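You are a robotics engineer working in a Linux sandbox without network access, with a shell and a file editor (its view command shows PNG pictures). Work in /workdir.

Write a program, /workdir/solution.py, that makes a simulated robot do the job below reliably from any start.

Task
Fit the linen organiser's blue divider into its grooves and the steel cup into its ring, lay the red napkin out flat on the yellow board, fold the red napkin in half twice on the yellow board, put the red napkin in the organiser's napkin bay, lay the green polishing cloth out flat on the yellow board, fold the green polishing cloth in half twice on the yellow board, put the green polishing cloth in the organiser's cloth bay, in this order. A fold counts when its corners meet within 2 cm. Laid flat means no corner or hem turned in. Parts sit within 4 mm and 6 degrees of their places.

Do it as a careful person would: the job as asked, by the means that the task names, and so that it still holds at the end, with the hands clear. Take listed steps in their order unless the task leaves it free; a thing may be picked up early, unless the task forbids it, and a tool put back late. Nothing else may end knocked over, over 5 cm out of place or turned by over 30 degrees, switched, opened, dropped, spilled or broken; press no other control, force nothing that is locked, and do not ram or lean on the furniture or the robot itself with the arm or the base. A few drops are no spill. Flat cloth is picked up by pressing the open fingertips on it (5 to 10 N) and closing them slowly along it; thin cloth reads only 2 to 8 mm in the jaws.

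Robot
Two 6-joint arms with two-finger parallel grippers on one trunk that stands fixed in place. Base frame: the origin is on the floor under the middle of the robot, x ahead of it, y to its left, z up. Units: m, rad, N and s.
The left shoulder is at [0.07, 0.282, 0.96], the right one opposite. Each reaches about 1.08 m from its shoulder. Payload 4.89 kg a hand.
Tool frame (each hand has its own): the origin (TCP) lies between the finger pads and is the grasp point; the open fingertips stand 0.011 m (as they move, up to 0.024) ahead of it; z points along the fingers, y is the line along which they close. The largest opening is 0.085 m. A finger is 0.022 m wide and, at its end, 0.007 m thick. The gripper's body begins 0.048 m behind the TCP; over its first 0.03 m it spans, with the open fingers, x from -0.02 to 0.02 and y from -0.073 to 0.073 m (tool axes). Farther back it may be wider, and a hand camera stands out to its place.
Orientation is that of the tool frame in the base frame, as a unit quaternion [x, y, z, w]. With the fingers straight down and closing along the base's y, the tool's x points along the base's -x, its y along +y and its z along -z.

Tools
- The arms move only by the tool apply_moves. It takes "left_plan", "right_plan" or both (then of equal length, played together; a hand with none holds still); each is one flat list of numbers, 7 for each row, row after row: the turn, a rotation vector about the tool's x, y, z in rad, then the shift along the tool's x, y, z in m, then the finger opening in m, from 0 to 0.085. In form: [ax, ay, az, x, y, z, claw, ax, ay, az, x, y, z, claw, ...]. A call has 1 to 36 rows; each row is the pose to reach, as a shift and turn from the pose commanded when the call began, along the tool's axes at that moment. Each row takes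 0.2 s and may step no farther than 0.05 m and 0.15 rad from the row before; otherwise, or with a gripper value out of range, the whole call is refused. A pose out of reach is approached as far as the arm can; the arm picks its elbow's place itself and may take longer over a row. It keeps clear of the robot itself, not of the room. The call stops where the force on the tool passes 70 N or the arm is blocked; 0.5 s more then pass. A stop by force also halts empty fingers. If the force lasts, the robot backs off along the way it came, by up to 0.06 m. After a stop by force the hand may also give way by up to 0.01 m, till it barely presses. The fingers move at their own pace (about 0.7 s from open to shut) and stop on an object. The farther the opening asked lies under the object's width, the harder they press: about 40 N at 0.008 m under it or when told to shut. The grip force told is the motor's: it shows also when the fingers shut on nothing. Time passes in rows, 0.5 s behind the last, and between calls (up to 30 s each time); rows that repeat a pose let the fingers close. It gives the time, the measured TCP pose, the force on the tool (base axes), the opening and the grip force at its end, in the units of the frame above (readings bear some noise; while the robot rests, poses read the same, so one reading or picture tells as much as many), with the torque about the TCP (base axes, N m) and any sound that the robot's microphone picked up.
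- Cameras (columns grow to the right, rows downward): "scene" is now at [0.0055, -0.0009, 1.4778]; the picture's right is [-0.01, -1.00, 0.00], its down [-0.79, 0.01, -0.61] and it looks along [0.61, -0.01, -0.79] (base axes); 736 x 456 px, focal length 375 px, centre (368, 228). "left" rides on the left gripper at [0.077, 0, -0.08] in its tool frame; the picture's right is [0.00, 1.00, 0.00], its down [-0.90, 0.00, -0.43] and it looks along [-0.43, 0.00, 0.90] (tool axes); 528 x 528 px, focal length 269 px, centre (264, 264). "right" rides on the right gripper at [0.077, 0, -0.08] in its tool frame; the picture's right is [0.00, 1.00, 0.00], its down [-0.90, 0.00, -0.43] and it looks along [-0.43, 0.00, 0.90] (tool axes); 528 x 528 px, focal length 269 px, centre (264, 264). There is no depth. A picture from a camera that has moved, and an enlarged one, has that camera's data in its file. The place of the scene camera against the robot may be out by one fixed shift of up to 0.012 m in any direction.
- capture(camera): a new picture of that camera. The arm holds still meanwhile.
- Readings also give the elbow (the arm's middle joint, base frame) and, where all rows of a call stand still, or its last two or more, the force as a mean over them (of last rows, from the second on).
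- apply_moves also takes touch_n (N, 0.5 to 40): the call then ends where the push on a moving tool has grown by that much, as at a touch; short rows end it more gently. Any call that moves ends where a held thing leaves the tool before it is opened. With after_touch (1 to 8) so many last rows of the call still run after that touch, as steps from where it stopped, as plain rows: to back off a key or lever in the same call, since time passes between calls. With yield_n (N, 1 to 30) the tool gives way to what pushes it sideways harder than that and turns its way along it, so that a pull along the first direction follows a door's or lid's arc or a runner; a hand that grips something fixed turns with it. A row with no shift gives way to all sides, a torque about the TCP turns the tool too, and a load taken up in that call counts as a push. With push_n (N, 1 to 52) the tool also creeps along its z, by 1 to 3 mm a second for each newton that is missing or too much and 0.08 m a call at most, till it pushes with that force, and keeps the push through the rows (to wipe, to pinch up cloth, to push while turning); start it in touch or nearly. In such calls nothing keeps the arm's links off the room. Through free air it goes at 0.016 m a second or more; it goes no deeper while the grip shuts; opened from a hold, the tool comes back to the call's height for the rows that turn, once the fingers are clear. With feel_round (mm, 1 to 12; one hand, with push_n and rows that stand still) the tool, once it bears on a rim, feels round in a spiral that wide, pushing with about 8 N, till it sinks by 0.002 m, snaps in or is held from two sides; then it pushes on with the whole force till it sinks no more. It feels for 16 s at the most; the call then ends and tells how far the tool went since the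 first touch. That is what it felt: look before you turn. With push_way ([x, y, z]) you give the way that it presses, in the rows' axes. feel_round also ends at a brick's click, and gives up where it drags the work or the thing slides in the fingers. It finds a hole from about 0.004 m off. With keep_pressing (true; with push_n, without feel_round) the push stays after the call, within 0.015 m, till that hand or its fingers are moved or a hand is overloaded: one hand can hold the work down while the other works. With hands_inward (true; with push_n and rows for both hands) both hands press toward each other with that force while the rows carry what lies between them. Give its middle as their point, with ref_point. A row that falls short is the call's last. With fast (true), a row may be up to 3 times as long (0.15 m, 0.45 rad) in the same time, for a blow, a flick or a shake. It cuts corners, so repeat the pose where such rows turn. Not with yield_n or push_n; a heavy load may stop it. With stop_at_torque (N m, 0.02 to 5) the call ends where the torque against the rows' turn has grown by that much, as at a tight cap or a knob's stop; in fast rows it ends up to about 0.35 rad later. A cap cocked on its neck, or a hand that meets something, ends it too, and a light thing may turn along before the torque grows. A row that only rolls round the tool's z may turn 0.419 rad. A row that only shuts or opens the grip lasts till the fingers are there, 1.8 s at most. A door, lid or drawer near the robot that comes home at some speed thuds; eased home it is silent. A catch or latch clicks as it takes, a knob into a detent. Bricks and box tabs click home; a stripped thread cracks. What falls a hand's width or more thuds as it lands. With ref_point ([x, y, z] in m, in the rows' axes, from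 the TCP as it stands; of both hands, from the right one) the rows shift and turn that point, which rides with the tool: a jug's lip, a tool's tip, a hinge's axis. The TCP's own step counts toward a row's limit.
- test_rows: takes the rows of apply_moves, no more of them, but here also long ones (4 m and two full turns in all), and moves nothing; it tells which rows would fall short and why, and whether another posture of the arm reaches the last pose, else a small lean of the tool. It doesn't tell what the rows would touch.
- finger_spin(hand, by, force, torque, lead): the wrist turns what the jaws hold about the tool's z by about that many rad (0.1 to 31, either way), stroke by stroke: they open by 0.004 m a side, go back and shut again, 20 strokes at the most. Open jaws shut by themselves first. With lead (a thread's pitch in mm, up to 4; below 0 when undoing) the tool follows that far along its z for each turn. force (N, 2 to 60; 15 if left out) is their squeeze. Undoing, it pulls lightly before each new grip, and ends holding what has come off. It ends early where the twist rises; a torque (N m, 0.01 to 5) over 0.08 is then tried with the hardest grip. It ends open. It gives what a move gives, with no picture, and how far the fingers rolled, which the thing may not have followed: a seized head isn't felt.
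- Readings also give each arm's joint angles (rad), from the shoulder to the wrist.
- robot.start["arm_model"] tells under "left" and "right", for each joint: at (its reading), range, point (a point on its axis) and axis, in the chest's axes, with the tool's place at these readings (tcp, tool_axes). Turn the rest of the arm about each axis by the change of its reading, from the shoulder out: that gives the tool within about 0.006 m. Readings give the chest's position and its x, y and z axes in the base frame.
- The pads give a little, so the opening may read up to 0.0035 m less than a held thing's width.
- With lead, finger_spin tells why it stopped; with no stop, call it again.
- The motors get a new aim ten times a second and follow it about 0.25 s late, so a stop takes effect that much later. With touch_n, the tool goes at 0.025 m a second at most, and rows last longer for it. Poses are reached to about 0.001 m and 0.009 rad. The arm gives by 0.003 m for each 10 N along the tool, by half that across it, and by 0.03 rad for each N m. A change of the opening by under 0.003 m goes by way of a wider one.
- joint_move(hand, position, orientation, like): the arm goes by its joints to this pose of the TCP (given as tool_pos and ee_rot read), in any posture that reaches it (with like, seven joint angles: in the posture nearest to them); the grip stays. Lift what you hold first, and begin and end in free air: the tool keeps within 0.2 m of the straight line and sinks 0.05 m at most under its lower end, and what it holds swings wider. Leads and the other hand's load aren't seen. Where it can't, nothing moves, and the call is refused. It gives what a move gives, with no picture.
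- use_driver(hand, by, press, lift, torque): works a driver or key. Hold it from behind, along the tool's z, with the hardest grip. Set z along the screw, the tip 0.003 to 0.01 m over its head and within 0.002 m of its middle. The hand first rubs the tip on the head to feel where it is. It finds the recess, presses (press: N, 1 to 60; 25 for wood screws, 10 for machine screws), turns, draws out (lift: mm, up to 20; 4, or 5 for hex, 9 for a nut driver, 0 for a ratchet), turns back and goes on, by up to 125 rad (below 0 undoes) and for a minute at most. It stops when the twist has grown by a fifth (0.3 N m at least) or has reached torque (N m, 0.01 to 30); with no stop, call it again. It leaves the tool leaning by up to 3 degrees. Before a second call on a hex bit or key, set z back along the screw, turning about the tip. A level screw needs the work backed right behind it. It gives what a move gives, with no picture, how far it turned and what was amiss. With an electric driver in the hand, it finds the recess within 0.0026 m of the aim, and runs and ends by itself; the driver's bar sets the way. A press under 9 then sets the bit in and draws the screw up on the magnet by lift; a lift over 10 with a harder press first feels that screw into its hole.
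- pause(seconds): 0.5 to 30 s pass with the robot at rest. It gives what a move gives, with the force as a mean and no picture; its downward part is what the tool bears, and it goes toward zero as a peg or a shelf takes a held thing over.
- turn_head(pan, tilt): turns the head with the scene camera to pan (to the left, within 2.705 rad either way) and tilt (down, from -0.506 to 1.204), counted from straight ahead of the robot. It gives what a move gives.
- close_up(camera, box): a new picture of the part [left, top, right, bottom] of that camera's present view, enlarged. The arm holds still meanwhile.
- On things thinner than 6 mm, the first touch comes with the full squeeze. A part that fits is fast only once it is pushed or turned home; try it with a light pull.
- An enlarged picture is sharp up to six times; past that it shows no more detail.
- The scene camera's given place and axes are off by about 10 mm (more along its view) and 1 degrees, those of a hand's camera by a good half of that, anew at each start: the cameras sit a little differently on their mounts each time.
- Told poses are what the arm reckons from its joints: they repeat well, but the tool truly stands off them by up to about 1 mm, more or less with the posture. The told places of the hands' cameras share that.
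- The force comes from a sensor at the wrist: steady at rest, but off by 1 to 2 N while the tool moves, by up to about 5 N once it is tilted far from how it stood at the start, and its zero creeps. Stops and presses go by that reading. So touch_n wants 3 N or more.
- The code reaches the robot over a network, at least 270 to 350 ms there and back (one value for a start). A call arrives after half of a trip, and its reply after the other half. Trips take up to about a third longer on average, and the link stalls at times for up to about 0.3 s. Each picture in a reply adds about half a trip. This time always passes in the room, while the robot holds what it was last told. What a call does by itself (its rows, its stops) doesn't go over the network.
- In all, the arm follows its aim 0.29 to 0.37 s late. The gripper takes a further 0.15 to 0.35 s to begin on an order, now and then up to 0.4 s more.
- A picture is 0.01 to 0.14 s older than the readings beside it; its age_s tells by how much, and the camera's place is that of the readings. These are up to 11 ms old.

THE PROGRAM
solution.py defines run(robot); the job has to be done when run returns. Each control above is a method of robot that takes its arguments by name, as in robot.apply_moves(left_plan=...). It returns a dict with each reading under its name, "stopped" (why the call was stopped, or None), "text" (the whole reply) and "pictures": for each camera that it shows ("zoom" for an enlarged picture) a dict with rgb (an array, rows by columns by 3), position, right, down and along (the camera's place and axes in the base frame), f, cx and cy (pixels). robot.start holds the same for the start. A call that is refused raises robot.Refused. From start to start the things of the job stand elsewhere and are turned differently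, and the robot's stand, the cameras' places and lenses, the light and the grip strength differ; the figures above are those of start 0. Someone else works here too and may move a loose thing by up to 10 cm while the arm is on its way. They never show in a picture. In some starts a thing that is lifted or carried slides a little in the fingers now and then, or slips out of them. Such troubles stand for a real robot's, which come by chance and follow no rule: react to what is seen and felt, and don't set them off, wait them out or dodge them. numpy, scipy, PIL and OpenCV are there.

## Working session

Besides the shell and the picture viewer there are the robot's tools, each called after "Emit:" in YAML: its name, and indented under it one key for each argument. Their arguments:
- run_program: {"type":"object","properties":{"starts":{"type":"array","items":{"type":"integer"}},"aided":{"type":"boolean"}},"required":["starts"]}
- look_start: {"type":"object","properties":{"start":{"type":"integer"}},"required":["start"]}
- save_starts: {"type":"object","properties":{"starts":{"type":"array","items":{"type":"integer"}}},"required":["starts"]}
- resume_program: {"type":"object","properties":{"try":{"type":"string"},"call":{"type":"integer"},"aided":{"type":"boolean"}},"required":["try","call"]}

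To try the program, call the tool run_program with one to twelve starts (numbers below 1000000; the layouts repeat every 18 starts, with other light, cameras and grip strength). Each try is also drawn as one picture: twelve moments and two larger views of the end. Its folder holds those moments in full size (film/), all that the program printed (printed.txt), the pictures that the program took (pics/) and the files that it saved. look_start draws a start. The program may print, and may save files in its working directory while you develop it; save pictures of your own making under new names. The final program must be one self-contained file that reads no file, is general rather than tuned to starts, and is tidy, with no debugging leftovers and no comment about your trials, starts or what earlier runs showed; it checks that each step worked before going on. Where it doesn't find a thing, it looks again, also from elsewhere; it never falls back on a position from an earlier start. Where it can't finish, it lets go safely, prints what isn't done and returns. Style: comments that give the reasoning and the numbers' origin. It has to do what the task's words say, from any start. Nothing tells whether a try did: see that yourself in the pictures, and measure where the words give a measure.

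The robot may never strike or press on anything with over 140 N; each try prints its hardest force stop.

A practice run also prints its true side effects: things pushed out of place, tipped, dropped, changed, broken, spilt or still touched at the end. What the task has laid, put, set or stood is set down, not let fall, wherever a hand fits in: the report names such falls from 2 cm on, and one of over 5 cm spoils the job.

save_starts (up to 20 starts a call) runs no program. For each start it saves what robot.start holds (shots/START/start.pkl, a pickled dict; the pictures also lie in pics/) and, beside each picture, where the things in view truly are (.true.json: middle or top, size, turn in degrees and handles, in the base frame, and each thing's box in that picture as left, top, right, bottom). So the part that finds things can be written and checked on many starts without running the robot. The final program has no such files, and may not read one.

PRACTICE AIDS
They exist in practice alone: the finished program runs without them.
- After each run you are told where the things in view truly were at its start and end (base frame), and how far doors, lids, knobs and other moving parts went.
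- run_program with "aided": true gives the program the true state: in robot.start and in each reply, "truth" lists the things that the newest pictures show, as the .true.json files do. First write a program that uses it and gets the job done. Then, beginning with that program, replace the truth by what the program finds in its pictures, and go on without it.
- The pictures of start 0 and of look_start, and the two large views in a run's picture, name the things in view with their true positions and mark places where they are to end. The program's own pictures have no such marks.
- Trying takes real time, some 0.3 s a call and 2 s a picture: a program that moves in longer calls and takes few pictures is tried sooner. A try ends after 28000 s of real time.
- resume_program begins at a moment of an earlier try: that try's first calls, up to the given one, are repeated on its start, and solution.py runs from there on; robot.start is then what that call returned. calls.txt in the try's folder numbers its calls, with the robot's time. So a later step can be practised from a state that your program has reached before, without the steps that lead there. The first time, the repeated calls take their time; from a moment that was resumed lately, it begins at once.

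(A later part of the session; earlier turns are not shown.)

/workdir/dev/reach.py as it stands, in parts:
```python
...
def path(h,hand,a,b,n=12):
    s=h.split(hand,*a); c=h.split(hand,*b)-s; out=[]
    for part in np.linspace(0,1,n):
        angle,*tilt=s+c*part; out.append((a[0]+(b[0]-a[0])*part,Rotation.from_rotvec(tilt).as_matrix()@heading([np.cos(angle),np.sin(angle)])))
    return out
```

View /workdir/sheets/stages_102_0.png

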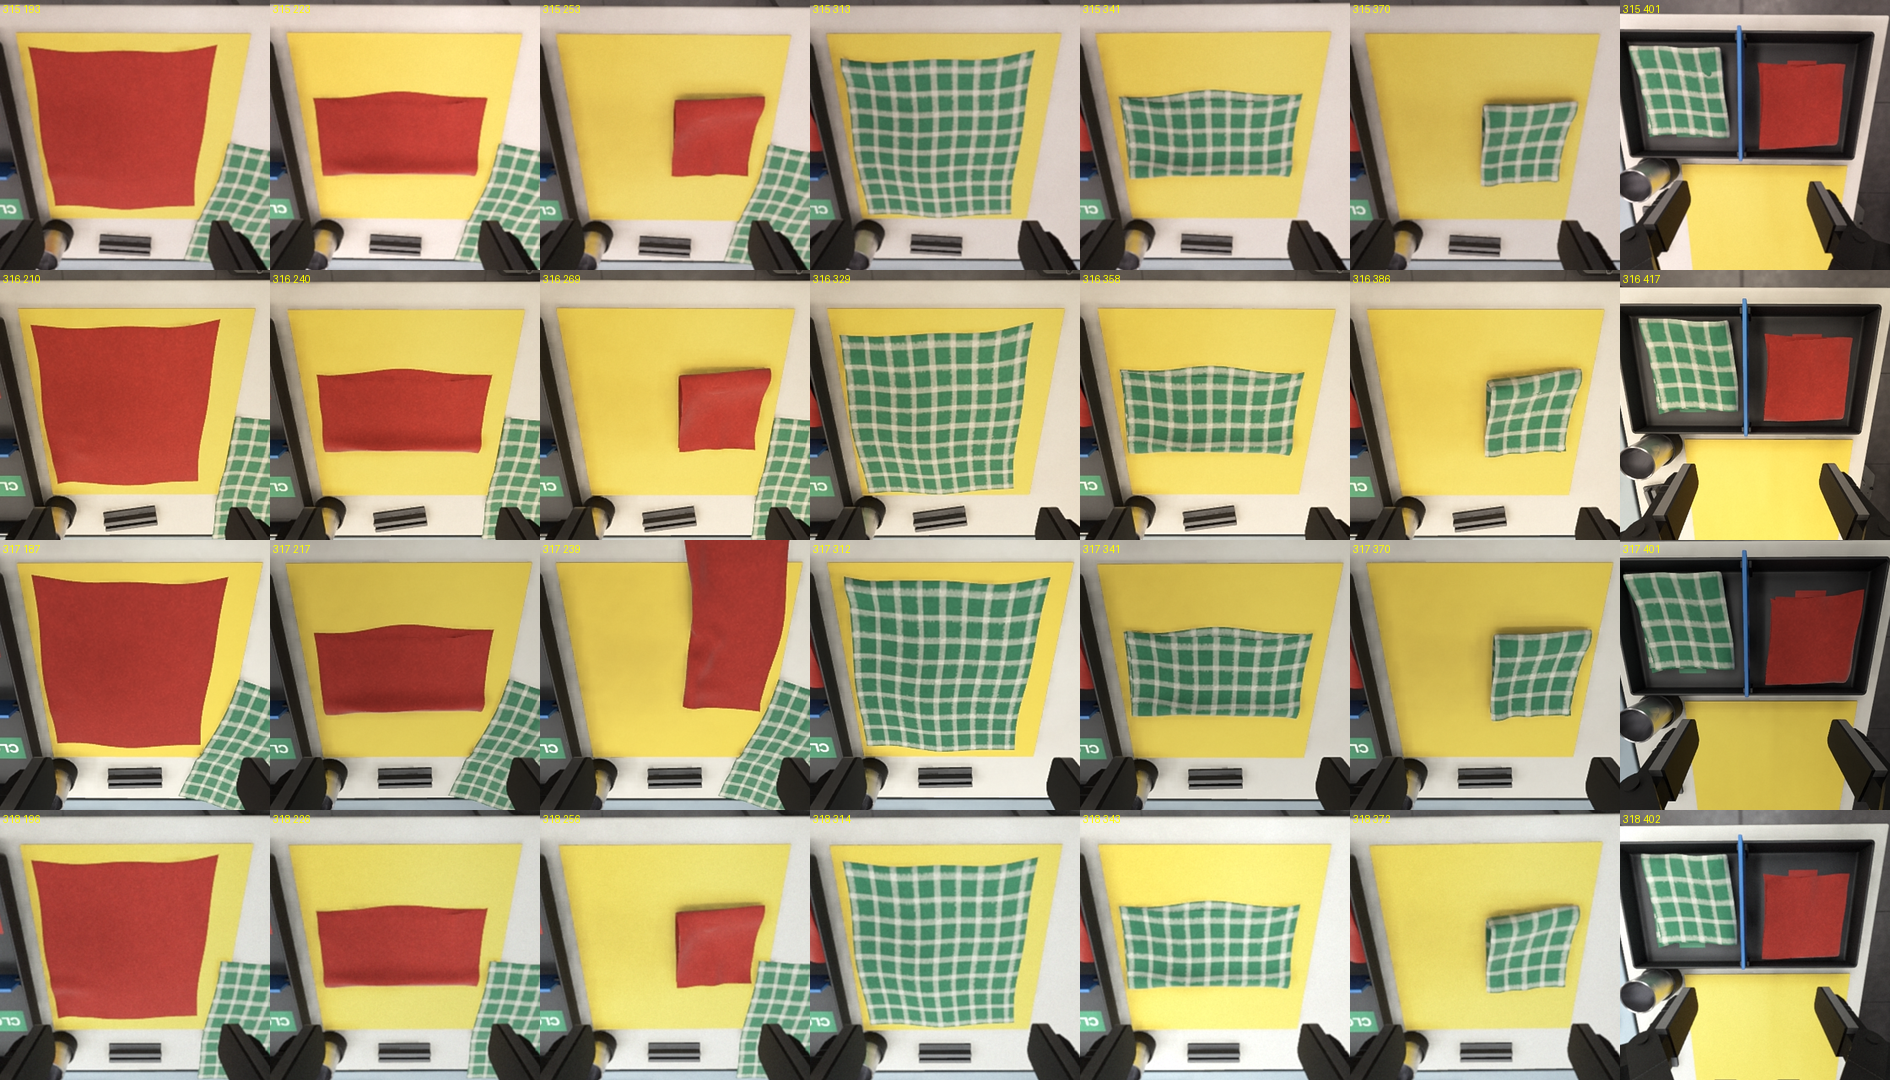

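View /workdir/sheets/stages_102_1.png

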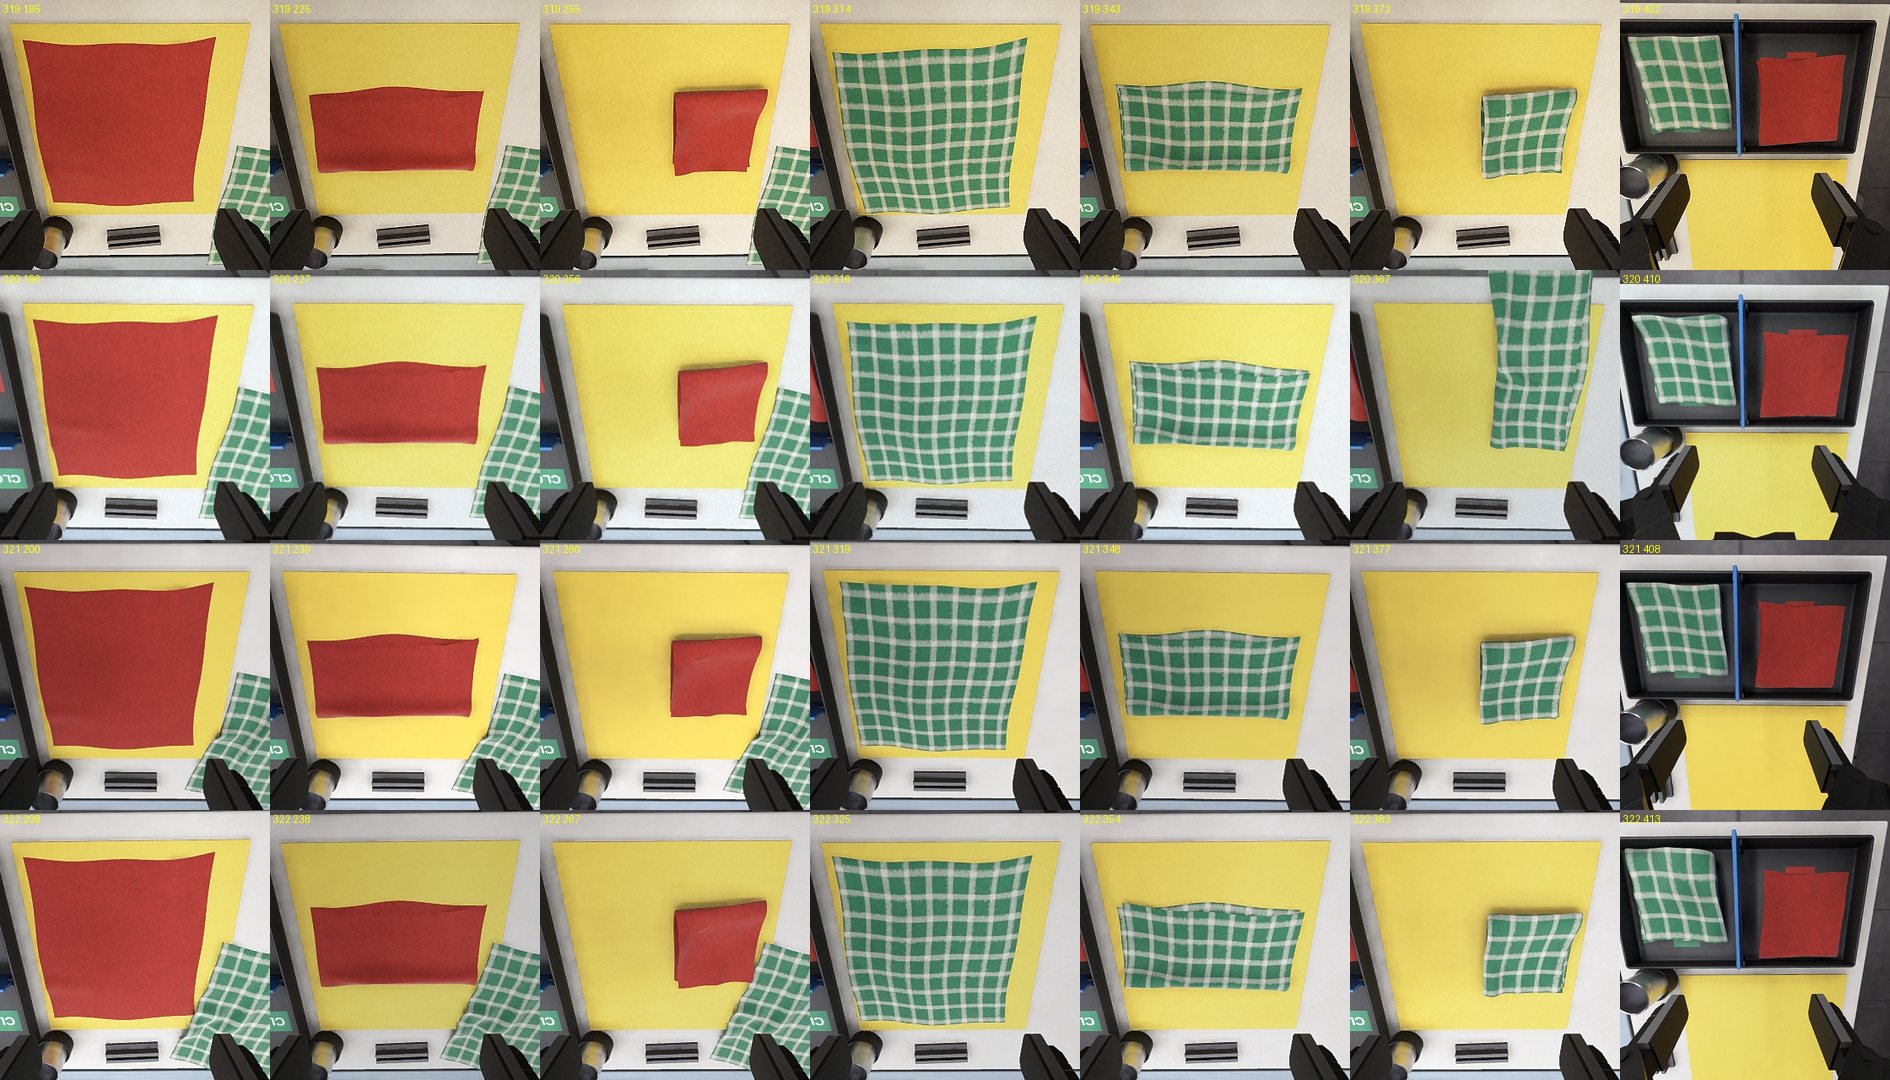

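View /workdir/sheets/stages_102_2.png

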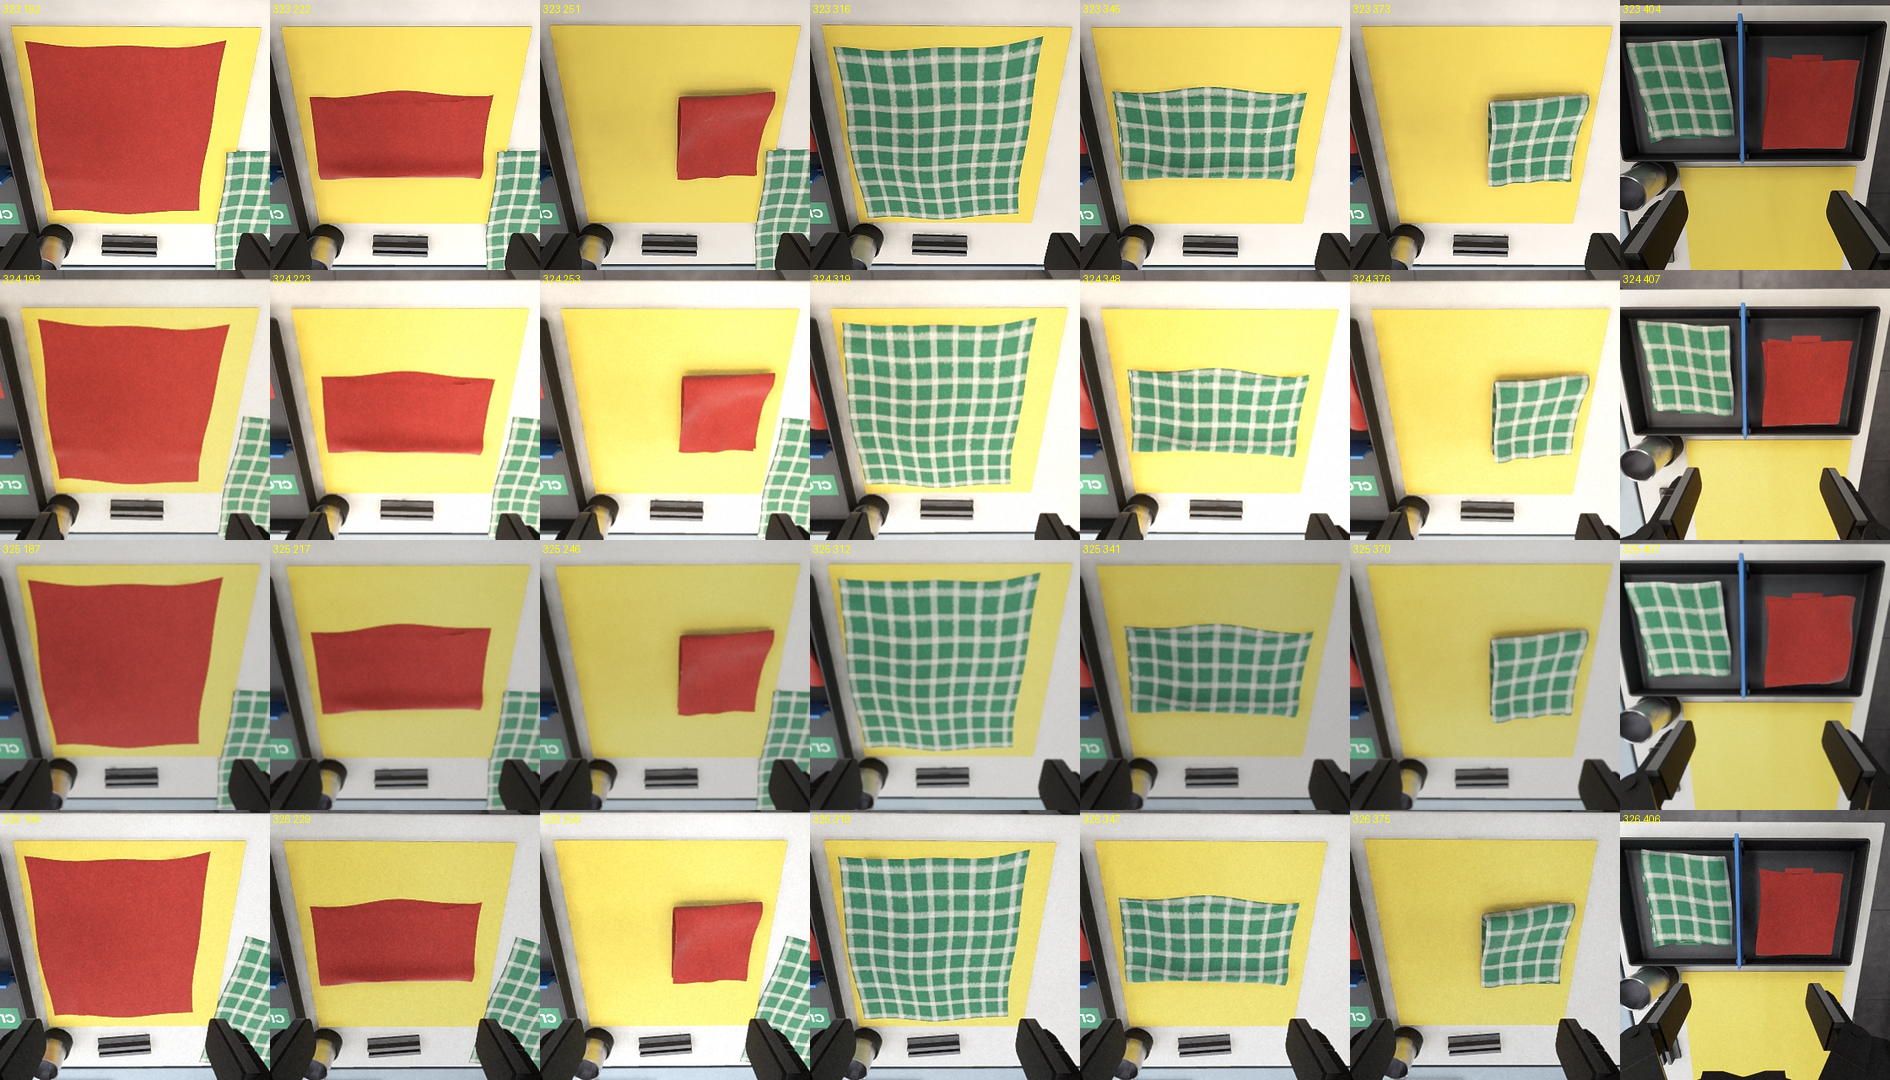

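```bash
cd /workdir/dev; cat src/e_parts.py src/g_run.py
```

```text
# ---------------------------------------------------------------- the divider and the cup

class Parts:
    """Fits the two rigid parts. Each has about 1 mm of play in its place."""

    BITE = .027     # how far the fingertips reach down past a part's top; the cup allows 0.028
    HOVER = .055    # the fingertips' height over the grasp, for the last look
    SAG = .021      # how far a part may slide down in the fingers before it is lost
    FRONT = .11     # the u where the organiser's ring begins

    def __init__(self, hands, eyes):
        self.hands, self.eyes = hands, eyes
        self.keel = None        # the way from the held cup's mouth to its bottom, in the hand's axes
        self.foot = None        # if the cup has fallen, its mouth points away from this place

    def within_reach(self, hand, *holds):
        return all(self.hands.reaches(hand, point + UP * rise, R) for point, R in holds for rise in (0, self.HOVER))

    def take(self, hand, point, R, least, most):
        """Come down on a part and close on it. False if it is not there with the right width.

        The pads give, so the opening may read 3.5 mm under that width.
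        """
        hands, claw = self.hands, self.hands.claw[hand]
        hands.go({hand: (point + UP * (self.BITE + .012), R, None)}, hold=1)
        hands.go({hand: (point, R, None)}, step=.005, hold=1, touch_n=6)
        if np.linalg.norm(hands.pos(hand) - point) < .003:
            hands.grip(0, hand)
            if least < hands.gap(hand) < most:
                return True
            hands.grip(claw, hand)
        hands.go({hand: (point + UP * self.HOVER, R, None)})
        return False

    def insert(self, hand, seat, R, depth):
        """Lower the held part into a pocket this deep, till the hand is at `seat`. True if it got there.

        The organiser is loose, and the divider turns in the fingers under 2 N at one end. Only a hand at
        rest feels so little. So the part sinks by steps of 3 mm, and on the rim it is led round, by once and
        twice its play, till the force is gone.
        """
        hands = self.hands
        aim = seat + UP * (depth + self.SAG)
        for _ in range(2):      # the second move takes out what the first one missed
            hands.go({hand: (aim, R, None)}, step=.01, hold=3)
        free, tried = hands.force(hand)[2], np.zeros(3)
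        offsets = [spin(UP, turn * np.pi / 4) @ U * radius for radius in (.0012, .0024) for turn in range(8)]
        while hands.force(hand)[2] - free > .7 or aim[2] > seat[2] + depth - .002:
            if hands.force(hand)[2] - free <= .7:
                aim = aim - UP * .003
            elif offsets:
                tried = offsets.pop(0)
            else:
                return False
            if hands.go({hand: (aim + tried, R, None)}, step=.002, hold=4):
                return False
        hands.go({hand: (seat + tried - UP * .004, None, None)}, step=.004, touch_n=6)
        hands.press(hand, 10, 6)
        return hands.gap(hand) > .001 and hands.pos(hand)[2] - seat[2] < self.SAG

    def let_go(self, hand, claw):
        hands = self.hands
        hands.go({hand: (hands.pos(hand) + UP * .003, None, None)})
        hands.grip(claw, hand)
        hands.go({hand: (hands.pos(hand) + UP * self.HOVER, None, None)}, step=.02, hold=1)

    def put_back(self, hand, point, R, claw):
        """Stand a part where it was taken from, to take it anew."""
        hands = self.hands
        hands.go({hand: [(flat(hands.pos(hand)) + UP * (point[2] + self.HOVER), None, None),
                         (point + UP * self.HOVER, R, None), (point + UP * .035, R, None)]}, step=.025, hold=2)
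        hands.go({hand: (point - UP * .004, R, None)}, step=.004, touch_n=8)
        self.let_go(hand, claw)

    # The divider is held by its faces, with the camera on the side away from the robot: there the
    # camera rises as the hand leans out to reach the grooves.

    def divider_grasp(self, pose, offset, lean):
        turn = spin(UP, pose[2])
        height = DIVIDER_FOOT + 2 * DIVIDER[2] - self.BITE
        return flat(pose) + turn @ U * offset + UP * height, turn @ heading(-U, -lean)

    def divider_hold(self, pose):
        """The hand, and the most central and upright hold, that reaches both the divider and its grooves."""
        for lean, offset in ((0, 0), (.2, -.01), (.35, -.02), (.5, -.03), (.65, -.05), (.8, -.05)):
            for hand in (RIGHT, LEFT):
                holds = [self.divider_grasp(place, offset, lean) for place in (pose, self.eyes.organiser)]
                if self.within_reach(hand, *holds):
                    return hand, offset, lean
        raise Unfinished('no hand reaches both the divider and its grooves')

    def find_divider(self):
        for hand, place, way in ((LEFT, (-.05, .14, .26), U), (RIGHT, (.15, -.05, .30), V), (LEFT, (-.2, .05, .33), U)):
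            self.hands.park(*set(HANDS) - {hand})
            pose = self.eyes.look(hand, place, way).upright_divider(DIVIDER_FOOT)
            if pose is not None:
                return pose
        raise Unfinished('the divider was not found standing')

    def seat_divider(self, hand, offset, lean):
        """Carry the divider over its grooves, a little above the walls, and lower it in. True if it went in."""
        hands, eyes, rise = self.hands, self.eyes, UP * (WALL + self.SAG)
        height = hands.pos(hand)[2] + FLOOR - DIVIDER_FOOT
        hands.go({hand: (hands.pos(hand) + rise, None, None)}, step=.025)
        for _ in range(3):
            seat, R = self.divider_grasp(eyes.organiser, offset, lean)
            seat[2] = height
            hands.go({hand: (seat + rise, R, None)}, step=.025, hold=2)
            seen = eyes.read_labels([eyes.snap(hand)])
            if seen is None or not hands.holds(hand):
                return False
            if np.abs((seen - eyes.organiser) / [.004, .004, .03]).max() < 1:       # what one picture can tell
                return self.insert(hand, seat, R, WALL - FLOOR)
            eyes.organiser = seen       # it has been moved
        return False

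    def divider_seated(self, hand):
        """Whether the divider's top edge runs between the labels and ends where it should."""
        view = self.eyes.snap(hand)
        seen = self.eyes.read_labels([view])
        return seen is not None and abs(view.divider_ends(seen, FLOOR)[1] - DIVIDER[0]) < .004

    def fit_divider(self):
        hands, eyes = self.hands, self.eyes
        pose = None
        for _ in range(8):
            pose = self.find_divider() if pose is None else pose
            hand, offset, lean = self.divider_hold(pose)
            hands.park(*set(HANDS) - {hand})
            point, R = self.divider_grasp(pose, offset, lean)
            hands.travel({hand: (point + UP * self.HOVER, R, .06)})
            view = eyes.snap(hand)
            aim, pose = pose, view.upright_divider(DIVIDER_FOOT)
            if pose is None or np.linalg.norm((pose - aim)[:2]) > .01:
                continue
            ends = view.divider_ends(pose, DIVIDER_FOOT)
            if abs(ends[1] - ends[0] - 2 * DIVIDER[0]) < .005:
                pose += spin(UP, pose[2]) @ U * ends.mean()
            point, R = self.divider_grasp(pose, offset, lean)
            if not self.take(hand, point, R, .001, .008):
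                continue
            point, R = hands.pos(hand), hands.rot(hand)
            if self.seat_divider(hand, (point - flat(pose)) @ spin(UP, pose[2]) @ U, lean):
                self.let_go(hand, .04)
                if self.divider_seated(hand):
                    return
            elif hands.holds(hand):
                self.put_back(hand, point, R, .06)
            eyes.find_organiser()
            pose = None
        raise Unfinished('the divider would not go into its grooves')

    # The cup is held across, with the hand leaning straight away from its arm's base if need be.

    def under(self, place):
        """The height of what the cup rests on. One that has slipped out may be in the organiser."""
        return FLOOR if place[0] > self.FRONT else ground(place)

    def cup_grasp(self, hand, place, foot, lean):
        return flat(place) + UP * (foot + CUP_HEIGHT - self.BITE), heading(self.hands.outward(hand, place), lean)

    def cup_hold(self, place):
        for lean in (0, .15, .3, .45, .6):
            for hand in HANDS:
                holds = [self.cup_grasp(hand, at, TABLE, lean) for at in (place, self.eyes.in_organiser(RING))]
                if self.within_reach(hand, *holds):
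                    return hand, lean
        raise Unfinished('no hand reaches both the cup and its ring')

    def find_cup(self):
        """Where the cup is, the way its mouth points, and whether the green hem is at its wall.

        Only the cup's rim is a circle of its size in the same place from two sides.
        """
        for hand, middle, half in ((LEFT, (-.11, .17), .14), (LEFT, (-.1, .05), .25), (RIGHT, (.18, .05), .18)):
            self.hands.park(*set(HANDS) - {hand})
            views = [self.eyes.look(hand, (middle[0] - .06, middle[1] + side, .16 + half), U) for side in (-.05, .03)]
            (place, score), mouth = cup_rim(views, TABLE + CUP_HEIGHT, middle, half), UP
            found = score > .55
            if not found and self.foot is not None:
                place, mouth, score = lying_cup(views, middle, half)
                found, mouth = score > .28, mouth * np.sign(mouth @ (place - self.foot))
            if found:
                cloth, rim = views[1].cloth('green'), place + flat(mouth) * CUP_HEIGHT / 2
                return place, mouth, cloth is not None and np.linalg.norm(cloth - rim, axis=1).min() < CUP_RADIUS + .008
        raise Unfinished('the cup was not found')

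    def take_cup(self, hand, place, R):
        """Aim anew from right above the cup and take it. Returns the grasp point, or None."""
        hands, height = self.hands, self.under(place) + CUP_HEIGHT
        hands.park(*set(HANDS) - {hand})
        hands.travel({hand: (place + UP * (height - self.BITE + self.HOVER), R, OPEN)})
        place, score = cup_rim([self.eyes.snap(hand)], height, place, .012, .0004)
        point, self.keel = place + UP * (height - self.BITE), -UP @ R
        return point if score > .45 and self.take(hand, point, R, .044, .054) else None

    def lead_cup(self, hand, goals, **options):
        """Move the cup, unless it has slipped out. True if it is still held."""
        hands = self.hands
        if hands.gap(hand) > .04:
            hands.go({hand: goals}, **options)      # this ends where the cup leaves the fingers
            self.foot = hands.pos(hand) + hands.rot(hand) @ self.keel * .3
        return hands.gap(hand) > .04

    def set_down_cup(self, hand, R, height):
        """Put the cup on a free spot of the board, where the fingertips are about this high."""
        spot = np.array([-.07, .04, height])
        beside = np.array([self.hands.pos(hand)[0], spot[1], .06])      # by way of here, it keeps off the cloths
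        self.lead_cup(hand, [(beside, None, None), (flat(spot) + UP * .056, R, None)], step=.015, hold=1)
        self.lead_cup(hand, (spot - UP * .012, None, None), step=.004, touch_n=5)
        self.let_go(hand, OPEN)

    def draw_cup(self, place):
        """Hold the green cloth down with the right hand, and draw the lying cup out from under its hem."""
        hands, pin, away = self.hands, place + np.array([-.06, -.11, TABLE]), np.array([0, -.06, .1])
        hands.travel({RIGHT: (pin + away, heading(V, .6), .02)}, hold=0)
        hands.go({RIGHT: [(pin + UP * height, None, None) for height in (.025, .015, .008)]}, hold=1)
        hands.press(RIGHT, 8, 6)
        self.lead_cup(LEFT, [(hands.pos(LEFT) + U * x + UP * .012, None, None) for x in (.04, .125)],
                      step=.005, touch_n=8)
        hands.go({RIGHT: (pin + away, None, None)}, step=.025)
        hands.park(RIGHT)

    def free_cup(self, place):
        """A hem that is caught on the cup would come along with it, but it slides off over the rim.

        So tip the cup toward the cloth, draw it away, and stand it on the board.
        """
        hands = self.hands
        lean = next((lean for lean in (.5, .4, .3) if hands.reaches(LEFT, place + UP * .1, heading(-U, lean))), .2)
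        R, tilt = heading(-U, lean), lean + .9      # past a lean of 0.9 the forearm nears the table
        point = self.take_cup(LEFT, place, R)
        if point is None:
            return
        edge = flat(point) - U * CUP_RADIUS + UP * TABLE
        turns = [(edge + [.04 * part, 0, .003 + .012 * part], spin(-V, tilt * part)) for part in np.linspace(0, 1, 15)]
        if self.lead_cup(LEFT, [(pivot + turn @ (point - edge), turn @ R, None) for pivot, turn in turns]):
            self.draw_cup(place)
        self.set_down_cup(LEFT, R, CUP_HEIGHT - self.BITE)

    def raise_cup(self, place, mouth, caught):
        """Stand up a fallen cup. It is taken from its mouth's side, so that the hand ends up above it.

        If no hand gets there, it is taken from above, and laid down with its mouth toward the robot.
        """
        hands, holds = self.hands, [(-mouth, lean) for lean in (0, .3, -.3)]
        if place[0] + mouth[0] * .07 < self.FRONT:
            holds.insert(0, (mouth, -.9))
        for (way, lean), hand in product(holds, HANDS):
            point, R = place + UP * (self.under(place) + CUP_RADIUS - .008 * np.cos(lean)), heading(way, lean)
            if self.within_reach(hand, (point, R)):
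                break
        else:
            raise Unfinished('no hand reaches the fallen cup')
        hands.park(*set(HANDS) - {hand})
        hands.travel({hand: (point + UP * self.HOVER, R, OPEN)})
        if not self.take(hand, point, R, .044, .054):
            return
        self.keel = -mouth @ R
        if way is mouth:
            if self.lead_cup(hand, (flat(point) + UP * .043, None, None), step=.01) and caught and hand == LEFT:
                self.draw_cup(place)
            self.set_down_cup(hand, heading(U + V, np.pi / 2 + lean), CUP_HEIGHT / 2)
        else:
            self.lead_cup(hand, (flat(point) + UP * .06, None, None), step=.01)
            self.set_down_cup(hand, heading(U, lean), CUP_RADIUS - .008)

    def seat_cup(self, place):
        """Take the standing cup to its ring. True if it is seen there afterwards."""
        hands, eyes = self.hands, self.eyes
        eyes.find_organiser()
        hand, lean = self.cup_hold(place)
        R = self.cup_grasp(hand, place, TABLE, lean)[1]
        point = self.take_cup(hand, place, R)
        if point is None:
            return False
        seat, turned = self.cup_grasp(hand, eyes.in_organiser(RING), FLOOR, lean)
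        rise = UP * (RING_TOP + self.SAG)
        if not self.lead_cup(hand, [(flat(point) + UP * seat[2] + rise, None, None), (seat + rise, turned, None)],
                             step=.02, hold=1):
            self.let_go(hand, OPEN)
            return False
        if not self.insert(hand, seat, turned, RING_TOP - FLOOR):
            self.put_back(hand, point, R, OPEN)
            return False
        self.let_go(hand, OPEN)
        place, score = cup_rim([eyes.snap(hand)], FLOOR + CUP_HEIGHT, seat, .012, .0004)
        eyes.find_organiser()
        return score > .45 and np.linalg.norm(place - eyes.in_organiser(RING)) < .005

    def fit_cup(self):
        for _ in range(10):
            place, mouth, caught = self.find_cup()
            if not mouth[2]:
                self.raise_cup(place, mouth, caught)
            elif caught:
                self.free_cup(place)
            elif self.seat_cup(place):
                return
        raise Unfinished('the cup would not go into its ring')


# ---------------------------------------------------------------- the job

def withdraw(hands):
    """Set down on the board whatever a hand still holds, and take both hands clear."""
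    for hand, u in ((RIGHT, .08), (LEFT, -.08)):
        if hands.holds(hand):
            hands.travel({hand: (U * u + UP * hands.CLEAR, hands.rot(hand), 0.)})
            hands.go({hand: (U * u, None, None)}, step=.005, touch_n=5)
            hands.grip(OPEN, hand)
        hands.park(hand)


def run(robot):
    hands = Hands(robot)
    eyes = Eyes(hands)
    parts, cloths = Parts(hands, eyes), Cloths(hands, eyes)
    steps = {'find the board and the organiser': eyes.survey,
             'fit the divider': parts.fit_divider,
             'fit the cup': parts.fit_cup}
    for colour, name in (('red', 'the red napkin'), ('green', 'the green cloth')):
        steps[f'lay out {name}'] = partial(cloths.lay_out, colour)
        steps[f'fold {name} once'] = partial(cloths.fold_once, colour)
        steps[f'fold {name} again'] = partial(cloths.fold_again, colour)
        steps[f'put {name} in its bay'] = partial(cloths.stow, colour)
    for done, step in enumerate(steps.values()):
        try:
            step()
        except Exception as reason:     # whatever it was, the hands still have to let go
            print(f'Stopped: {reason}. Not done: {", ".join(list(steps)[done:])}.')
            break
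    try:
        if eyes.organiser is not None:      # before that there is no board frame, and nothing is held
            withdraw(hands)
    except (Unfinished, robot.Refused) as reason:
        print(f'The hands could not be taken clear: {reason}.')
```

```bash
cd /workdir; sed -n 94,135p runs/102_start316/calls.txt | tr '\n' ';'; echo; ls runs/102_start317/pics | grep png | tr '\n' ' ' | cut -c500-; echo; ls runs/102_start320/pics | grep png | tr '\n' ' ' | cut -c760-; python3 - <<'E'
from PIL import Image, ImageDraw
import glob,os
def nxt(d,n):
    fs=sorted(glob.glob(d+'/pics/*.png')); return [f for f in fs if int(os.path.basename(f)[:3])>n][0]
b='/workdir/runs/102_start'
fs=[nxt(b+'317',239),nxt(b+'320',367)]+[b+'316/pics/'+n+'_left.png' for n in ('111','113','125','127','129','141','165')]+[b+'316/pics/169_right.png']
W=370
s=Image.new('RGB',(W*5,W*2))
for i,f in enumerate(fs):
    im=Image.open(f).convert('RGB').resize((W,W),Image.LANCZOS); ImageDraw.Draw(im).text((3,3),f[-22:],fill=(255,255,0)); s.paste(im,(i%5*W,i//5*W))
s.save('/workdir/sheets/chk102.png')
E
```

```text
94 241.2 s apply_moves;95 241.5 s capture;96 245.8 s apply_moves;97 249.0 s apply_moves;98 249.4 s capture;99 251.9 s apply_moves;100 252.3 s capture;101 254.5 s apply_moves;102 254.9 s capture;103 258.4 s apply_moves;104 261.4 s apply_moves;105 261.8 s capture;106 266.1 s apply_moves;107 266.5 s capture;108 273.2 s apply_moves;109 273.6 s capture;110 277.9 s apply_moves;111 281.3 s apply_moves;112 281.7 s capture;113 283.2 s apply_moves;114 286.0 s apply_moves;115 288.5 s apply_moves;116 292.5 s apply_moves;117 294.2 s apply_moves;118 296.1 s apply_moves;119 298.3 s apply_moves;120 300.5 s apply_moves;121 302.7 s apply_moves;122 304.9 s apply_moves;123 307.1 s apply_moves;124 309.3 s apply_moves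;125 311.5 s apply_moves;126 313.7 s apply_moves;127 315.7 s apply_moves;128 317.7 s apply_moves;129 319.9 s apply_moves;130 322.1 s apply_moves;131 323.3 s apply_moves;132 325.5 s apply_moves;133 327.3 s apply_moves;134 327.7 s capture;135 331.9 s apply_moves;
g 180_right.png 187_right.png 193_right.png 209_left.png 210_right.png 217_right.png 233_right.png 239_right.png 252_right.png 255_right.png 257_right.png 259_right.png 266_right.png 279_right.png 282_left.png 292_left.png 298_left.png 306_right.png 312_right.png 319_right.png 334_left.png 335_right.png 341_right.png 357_right.png 370_right.png 372_right.png 374_right.png 376_right.png 382_right.png 389_right.png 401_right.png 

png 337_left.png 338_right.png 345_right.png 361_right.png 367_right.png 380_right.png 382_right.png 384_right.png 386_right.png 392_right.png 398_right.png 410_right.png 
```

View /workdir/sheets/chk102.png

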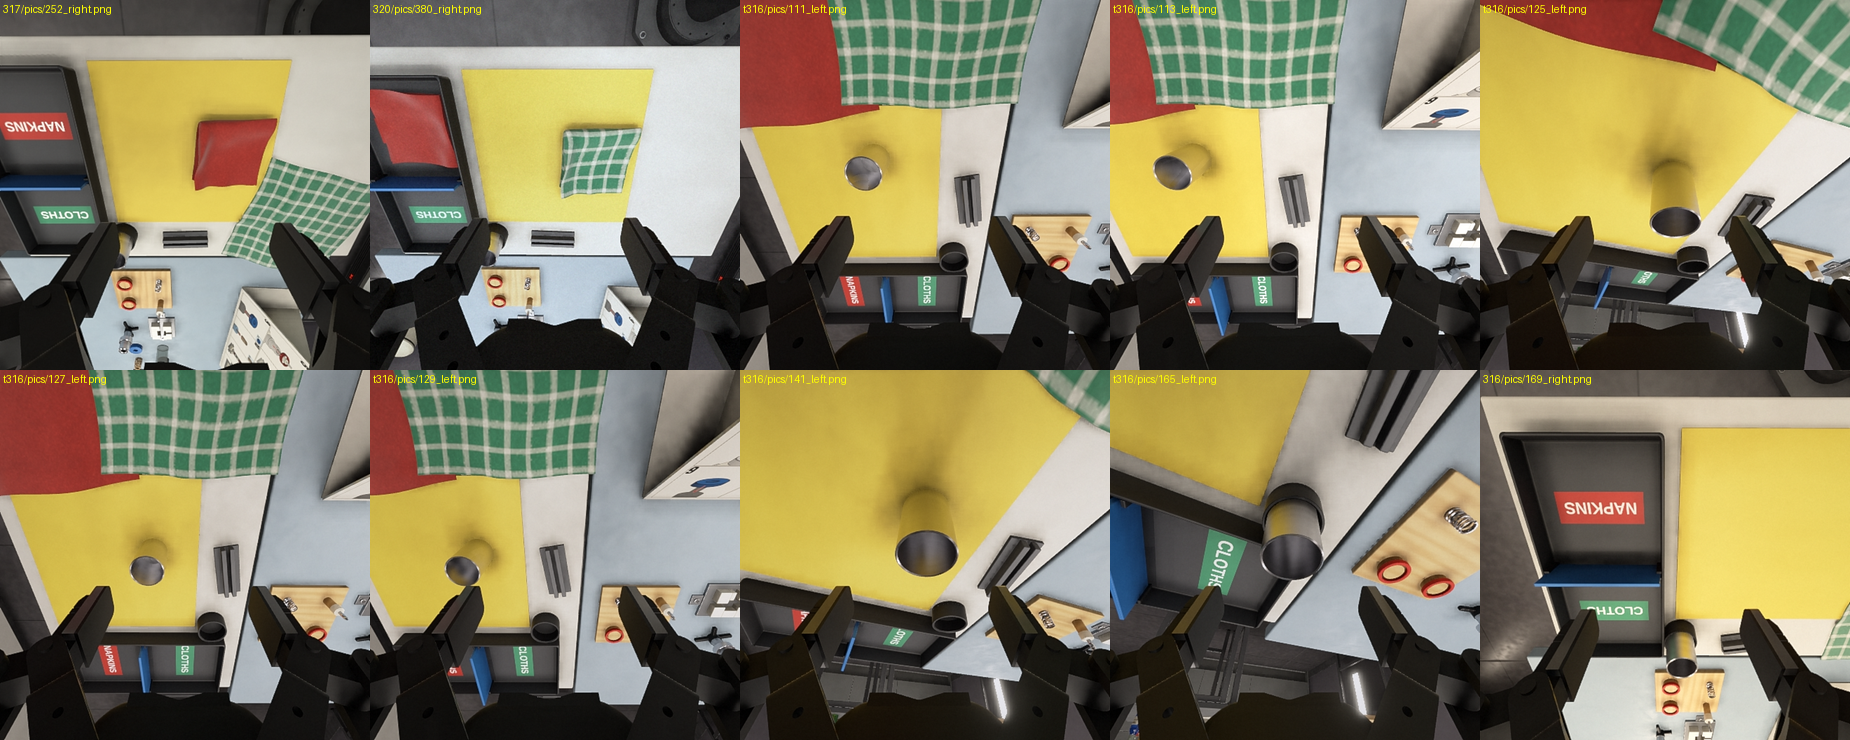

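```bash
cd /workdir/dev; cat src/a_head.py src/b_motion.py
```

```text
"""Stock the linen organiser: fit the divider and the cup, then fold and stow both cloths.

All places are in the board frame. Its origin is the middle of the yellow board's top, u points to
the organiser, v runs from the napkin bay to the cloth bay, and z is up. A hand's pose is the point
where its shut fingertips meet, with the tool's axes as the columns of a matrix.
"""
from functools import partial
from itertools import product

import cv2
import numpy as np
from scipy.spatial.transform import Rotation

U, V, UP = np.eye(3)
LEFT, RIGHT = 'left', 'right'
HANDS = (LEFT, RIGHT)

# The things' own measures (m).
BOARD = np.array([.152, .147])      # half sizes
TABLE = -.004                       # the board is 4 mm thick
LABEL = np.array([.060, .022])      # half sizes of the label on each bay's floor
DIVIDER = np.array([.0825, .0025, .0275])   # half sizes
DIVIDER_FOOT = .002                 # its lower edge while it stands in its rest
CUP_RADIUS, CUP_HEIGHT = .025, .070
CLOTHS = {'red': .25, 'green': .26}         # both are squares
BORDERS = {'red': 0., 'green': .010}        # how far a pale stripe may lie outside a cloth's colour
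# The organiser, measured from the middle between its grooves.
FLOOR, WALL, RING_TOP = .001, .031, .024
LABELS = {'red': -.090 * V, 'green': .090 * V}
BAYS = {'red': -.087 * V, 'green': .087 * V}
RING = np.array([-.1172, .1440, 0])

# The gripper (m).
OPEN = .085
FINGER = .007                       # a finger's thickness at its end
TIP = .024                          # the shut fingertips, ahead of the TCP
CAMERA = np.array([.077, 0, -.080 - TIP])   # the hand camera, from the shut fingertips
WRIST = .266                        # the wrist, behind the shut fingertips
ROWS = 36                           # the most that one call takes


class Unfinished(Exception):
    """A step could not be done, in spite of its retries."""


def unit(v):
    return np.asarray(v, float) / np.linalg.norm(v)


def flat(p):
    return np.array([p[0], p[1], 0.])


def spin(axis, angle):
    return Rotation.from_rotvec(unit(axis) * angle).as_matrix()


def bearing(v):
    return float(np.arctan2(v[1], v[0]))


def wrap(angle, period=2 * np.pi):
    return (angle + period / 2) % period - period / 2


def heading(way, lean=0.):
    """Tool axes with the fingers down, closing across `way`, and the camera looking along it.

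    A positive lean swings the fingers toward `way`.
    """
    x = -unit(flat(way))
    return np.column_stack([x, np.cross(-UP, x), -UP]) @ spin(-V, lean)


def ground(point):
    """The height of what lies under a point: the board or the table."""
    return 0. if (np.abs(point[:2]) < BOARD).all() else TABLE


def fit(residuals, guess, spread, gates):
    """Gauss-Newton fit that trusts `guess` within `spread`. Residuals that are nan or over a gate are ignored."""
    guess, spread = np.array(guess, float), np.array(spread, float)
    x = guess.copy()
    for gate in gates:
        r = residuals(x)
        slopes = np.nan_to_num(np.column_stack([(residuals(x + step * 1e-3) - r) * 1e3 for step in np.diag(spread)]))
        r = np.nan_to_num(r, nan=gate)
        weights = np.clip(1 - (r / gate) ** 2, 0, 1) ** 2 / gate ** 2
        x = x - spread * np.linalg.solve(slopes.T @ (slopes * weights[:, None]) + np.eye(len(x)),
                                         slopes.T @ (weights * r) + (x - guess) / spread)
    return x


# ---------------------------------------------------------------- moving

class Arm:
    """One arm's kinematics in the base frame, from the model that the robot gives at the start."""

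    def __init__(self, model, chest, chest_axes):
        live = [i for i, axis in enumerate(model['axis']) if np.any(axis)]
        self.rest = np.array(model['at'])[live]
        self.limits = np.array(model['range'])[live]
        self.points = np.array(model['point'])[live] @ chest_axes + chest
        self.axes = np.array([unit(model['axis'][i]) for i in live]) @ chest_axes
        self.tcp = np.array(model['tcp']) @ chest_axes + chest
        self.tool = (np.array(model['tool_axes']) @ chest_axes).T

    def forward(self, angles):
        R, shift, points, axes = np.eye(3), np.zeros(3), [], []
        turns = Rotation.from_rotvec(self.axes * (angles - self.rest)[:, None]).as_matrix()
        for turn, point, axis in zip(turns, self.points, self.axes):
            points.append(R @ point + shift)
            axes.append(R @ axis)
            shift = shift + R @ (point - turn @ point)
            R = R @ turn
        return R @ self.tcp + shift, R @ self.tool, np.array(points), np.array(axes)

    def reaches(self, tcp, R):
        """Whether the pose has a posture with the elbow still bent and no joint at its stop."""
        angles = self.rest.copy()
        for _ in range(30):
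            at, turned, points, axes = self.forward(angles)
            error = np.r_[tcp - at, Rotation.from_matrix(R @ turned.T).as_rotvec() * .3]
            if np.linalg.norm(error) < 3e-4:
                angles[5] = wrap(angles[5])
                slack = min((angles - self.limits[:, 0]).min(), (self.limits[:, 1] - angles).min())
                return angles[2] > .25 and slack > .05
            J = np.c_[np.cross(axes, at - points), axes * .3].T
            step = J.T @ np.linalg.solve(J @ J.T + 1e-4 * np.eye(6), error)
            angles += step * min(1, .5 / np.abs(step).max())
            angles[2] = max(angles[2], .02)
        return False


class Hands:
    """Both arms, moved in the board frame. A goal is (point, axes, opening); None keeps a part."""

    PARKS = {LEFT: (np.array([-.40, .10, .19]), heading(U)), RIGHT: (np.array([.08, -.30, .19]), heading(V))}
    CLEAR = .10     # fingertips this high pass over everything on the work table

    def __init__(self, robot):
        self.robot = robot
        self.last = dict(robot.start)
        self.origin, self.axes = np.zeros(3), np.eye(3)
        self.offset = {hand: np.zeros(3) for hand in HANDS}     # where a tool truly stands, from its reading
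        chest = np.array(self.last['chest position']), np.array(self.last['chest axes'])
        self.arms = {hand: Arm(self.last['arm_model'][hand], *chest) for hand in HANDS}
        self.claw = {hand: min(OPEN, self.gap(hand)) for hand in HANDS}

    def call(self, control, **arguments):
        reply = getattr(self.robot, control)(**arguments)
        self.last.update(reply)
        return reply

    def local(self, point):
        return (np.array(point) - self.origin) @ self.axes

    def rot(self, hand):
        return self.axes.T @ Rotation.from_quat(self.last[hand + '_ee_rot']).as_matrix()

    def pos(self, hand):
        return self.local(self.last[hand + '_tool_pos']) + self.offset[hand] + self.rot(hand)[:, 2] * TIP

    def gap(self, hand):
        return self.last[hand + '_finger_gap']

    def holds(self, hand):
        """Shut on nothing, the fingers read 0; one layer of cloth reads 1.5 mm."""
        return self.claw[hand] == 0 and self.gap(hand) > .0005

    def force(self, hand):
        return np.array(self.last[hand + '_ft_force']) @ self.axes

    def reaches(self, hand, point, R):
        return self.arms[hand].reaches(self.origin + self.axes @ (point - R[:, 2] * TIP), self.axes @ R)

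    def outward(self, hand, point):
        """The level way from the arm's first joint to the point."""
        return flat(point - self.local(self.arms[hand].points[0]))

    def down(self, hand):
        """Straight down, in the hand's axes."""
        return [float(x) for x in -self.rot(hand)[2]]

    def play(self, paths, **options):
        """Run each hand's list of goals as rows. Returns why it stopped early, or None."""
        count = max(map(len, paths.values()))
        for first in range(0, count, ROWS):
            plans = {}
            for hand, path in paths.items():
                if first and np.linalg.norm(path[min(first, len(path)) - 1][0] - self.pos(hand)) > .03:
                    return 'out of reach'
                R0 = self.rot(hand)
                tcp = self.pos(hand) - R0[:, 2] * TIP
                rows = []
                for point, R, claw in (path + path[-1:] * (count - len(path)))[first:first + ROWS]:
                    rows += [*Rotation.from_matrix(R0.T @ R).as_rotvec(), *(point - R[:, 2] * TIP - tcp) @ R0, claw]
                    self.claw[hand] = claw
                plans[hand + '_plan'] = [float(x) for x in rows]
            stopped = self.call('apply_moves', **plans, **options)['stopped']
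            if stopped:
                return stopped
        return None

    def split(self, hand, point, R):
        """The tool's axes as a heading angle and a tilt vector.

        The wrist cannot roll through the heading that faces the arm's own base, so the angle is
        counted from the opposite one. The wrist stands 0.127 m beside the plane of the arm.
        """
        hinge = np.cross(-UP, R[:, 2])
        sine = np.linalg.norm(hinge)
        tilt = hinge / max(sine, 1e-9) * np.arctan2(sine, -R[2, 2])
        way = -(Rotation.from_rotvec(-tilt).as_matrix() @ R)[:, 0]
        out = self.outward(hand, point - R[:, 2] * WRIST)
        middle = bearing(out) + (1 if hand == LEFT else -1) * np.arcsin(.127 / np.linalg.norm(out))
        return np.r_[middle + wrap(bearing(way) - middle), tilt]

    def go(self, goals, step=.04, turn=.13, hold=0, **options):
        """Move the hands together along straight lines through their goals, then hold for some rows.

        `step` and `turn` are a row's; the robot allows 0.05 m and 0.15 rad.
        """
        goals = {hand: goal if isinstance(goal, list) else [goal] for hand, goal in goals.items()}
        paths = {hand: [(self.pos(hand), self.rot(hand), self.claw[hand])] for hand in goals}
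        for leg in range(max(map(len, goals.values()))):
            legs, rows = {}, 1
            for hand, goal in goals.items():
                a = paths[hand][-1]
                b = [old if new is None else new for old, new in zip(a, goal[min(leg, len(goal) - 1)])]
                start = self.split(hand, *a[:2])
                change = self.split(hand, *b[:2]) - start
                angle = np.linalg.norm(change)
                rows = max(rows, (np.linalg.norm(b[0] - a[0]) + TIP * angle) / step, angle / turn)
                legs[hand] = a[0], b[0] - a[0], start, change, b[2]
            rows = int(np.ceil(rows))
            for hand, (point, shift, start, change, claw) in legs.items():
                for part in np.arange(1, rows + 1) / rows:
                    angle, *tilt = start + change * part
                    R = Rotation.from_rotvec(tilt).as_matrix() @ heading([np.cos(angle), np.sin(angle)])
                    paths[hand].append((point + shift * part, R, claw))
        return self.play({hand: path[1:] + path[-1:] * hold for hand, path in paths.items()}, **options)

    def travel(self, goals, hold=1):
        """Go up, across and down to each hand's goal."""
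        def raised(point):
            return flat(point) + UP * max(point[2], self.CLEAR)
        for inward in (0, .03):     # a stretched arm can rise only if it also draws in
            starts = {hand: self.pos(hand) - unit(self.outward(hand, self.pos(hand))) * inward for hand in goals}
            stopped = self.go({hand: [(raised(starts[hand]), None, None), (raised(point), R, claw), (point, R, claw)]
                               for hand, (point, R, claw) in goals.items()}, step=.045, hold=hold)
            if stopped and stopped != 'out of reach' and 'left the tool' not in stopped:
                raise Unfinished('an arm was stopped on its way: ' + stopped)
            if all(np.linalg.norm(self.pos(hand) - goal[0]) < .03 for hand, goal in goals.items()):
                return

    def park(self, *hands):
        away = [hand for hand in hands if np.linalg.norm(self.pos(hand) - self.PARKS[hand][0]) > .02]
        if away:
            self.travel({hand: (*self.PARKS[hand], OPEN) for hand in away}, hold=0)

    def grip(self, claw, *hands):
        self.claw.update({hand: claw for hand in hands})
        self.call('apply_moves', **{hand + '_plan': [0.] * 6 + [float(claw)] for hand in hands})

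    def press(self, hand, force, rows, **options):
        """Creep straight down until the hand pushes with this force."""
        return self.play({hand: [(self.pos(hand), self.rot(hand), self.claw[hand])] * rows},
                         push_n=force, push_way=self.down(hand), **options)
```

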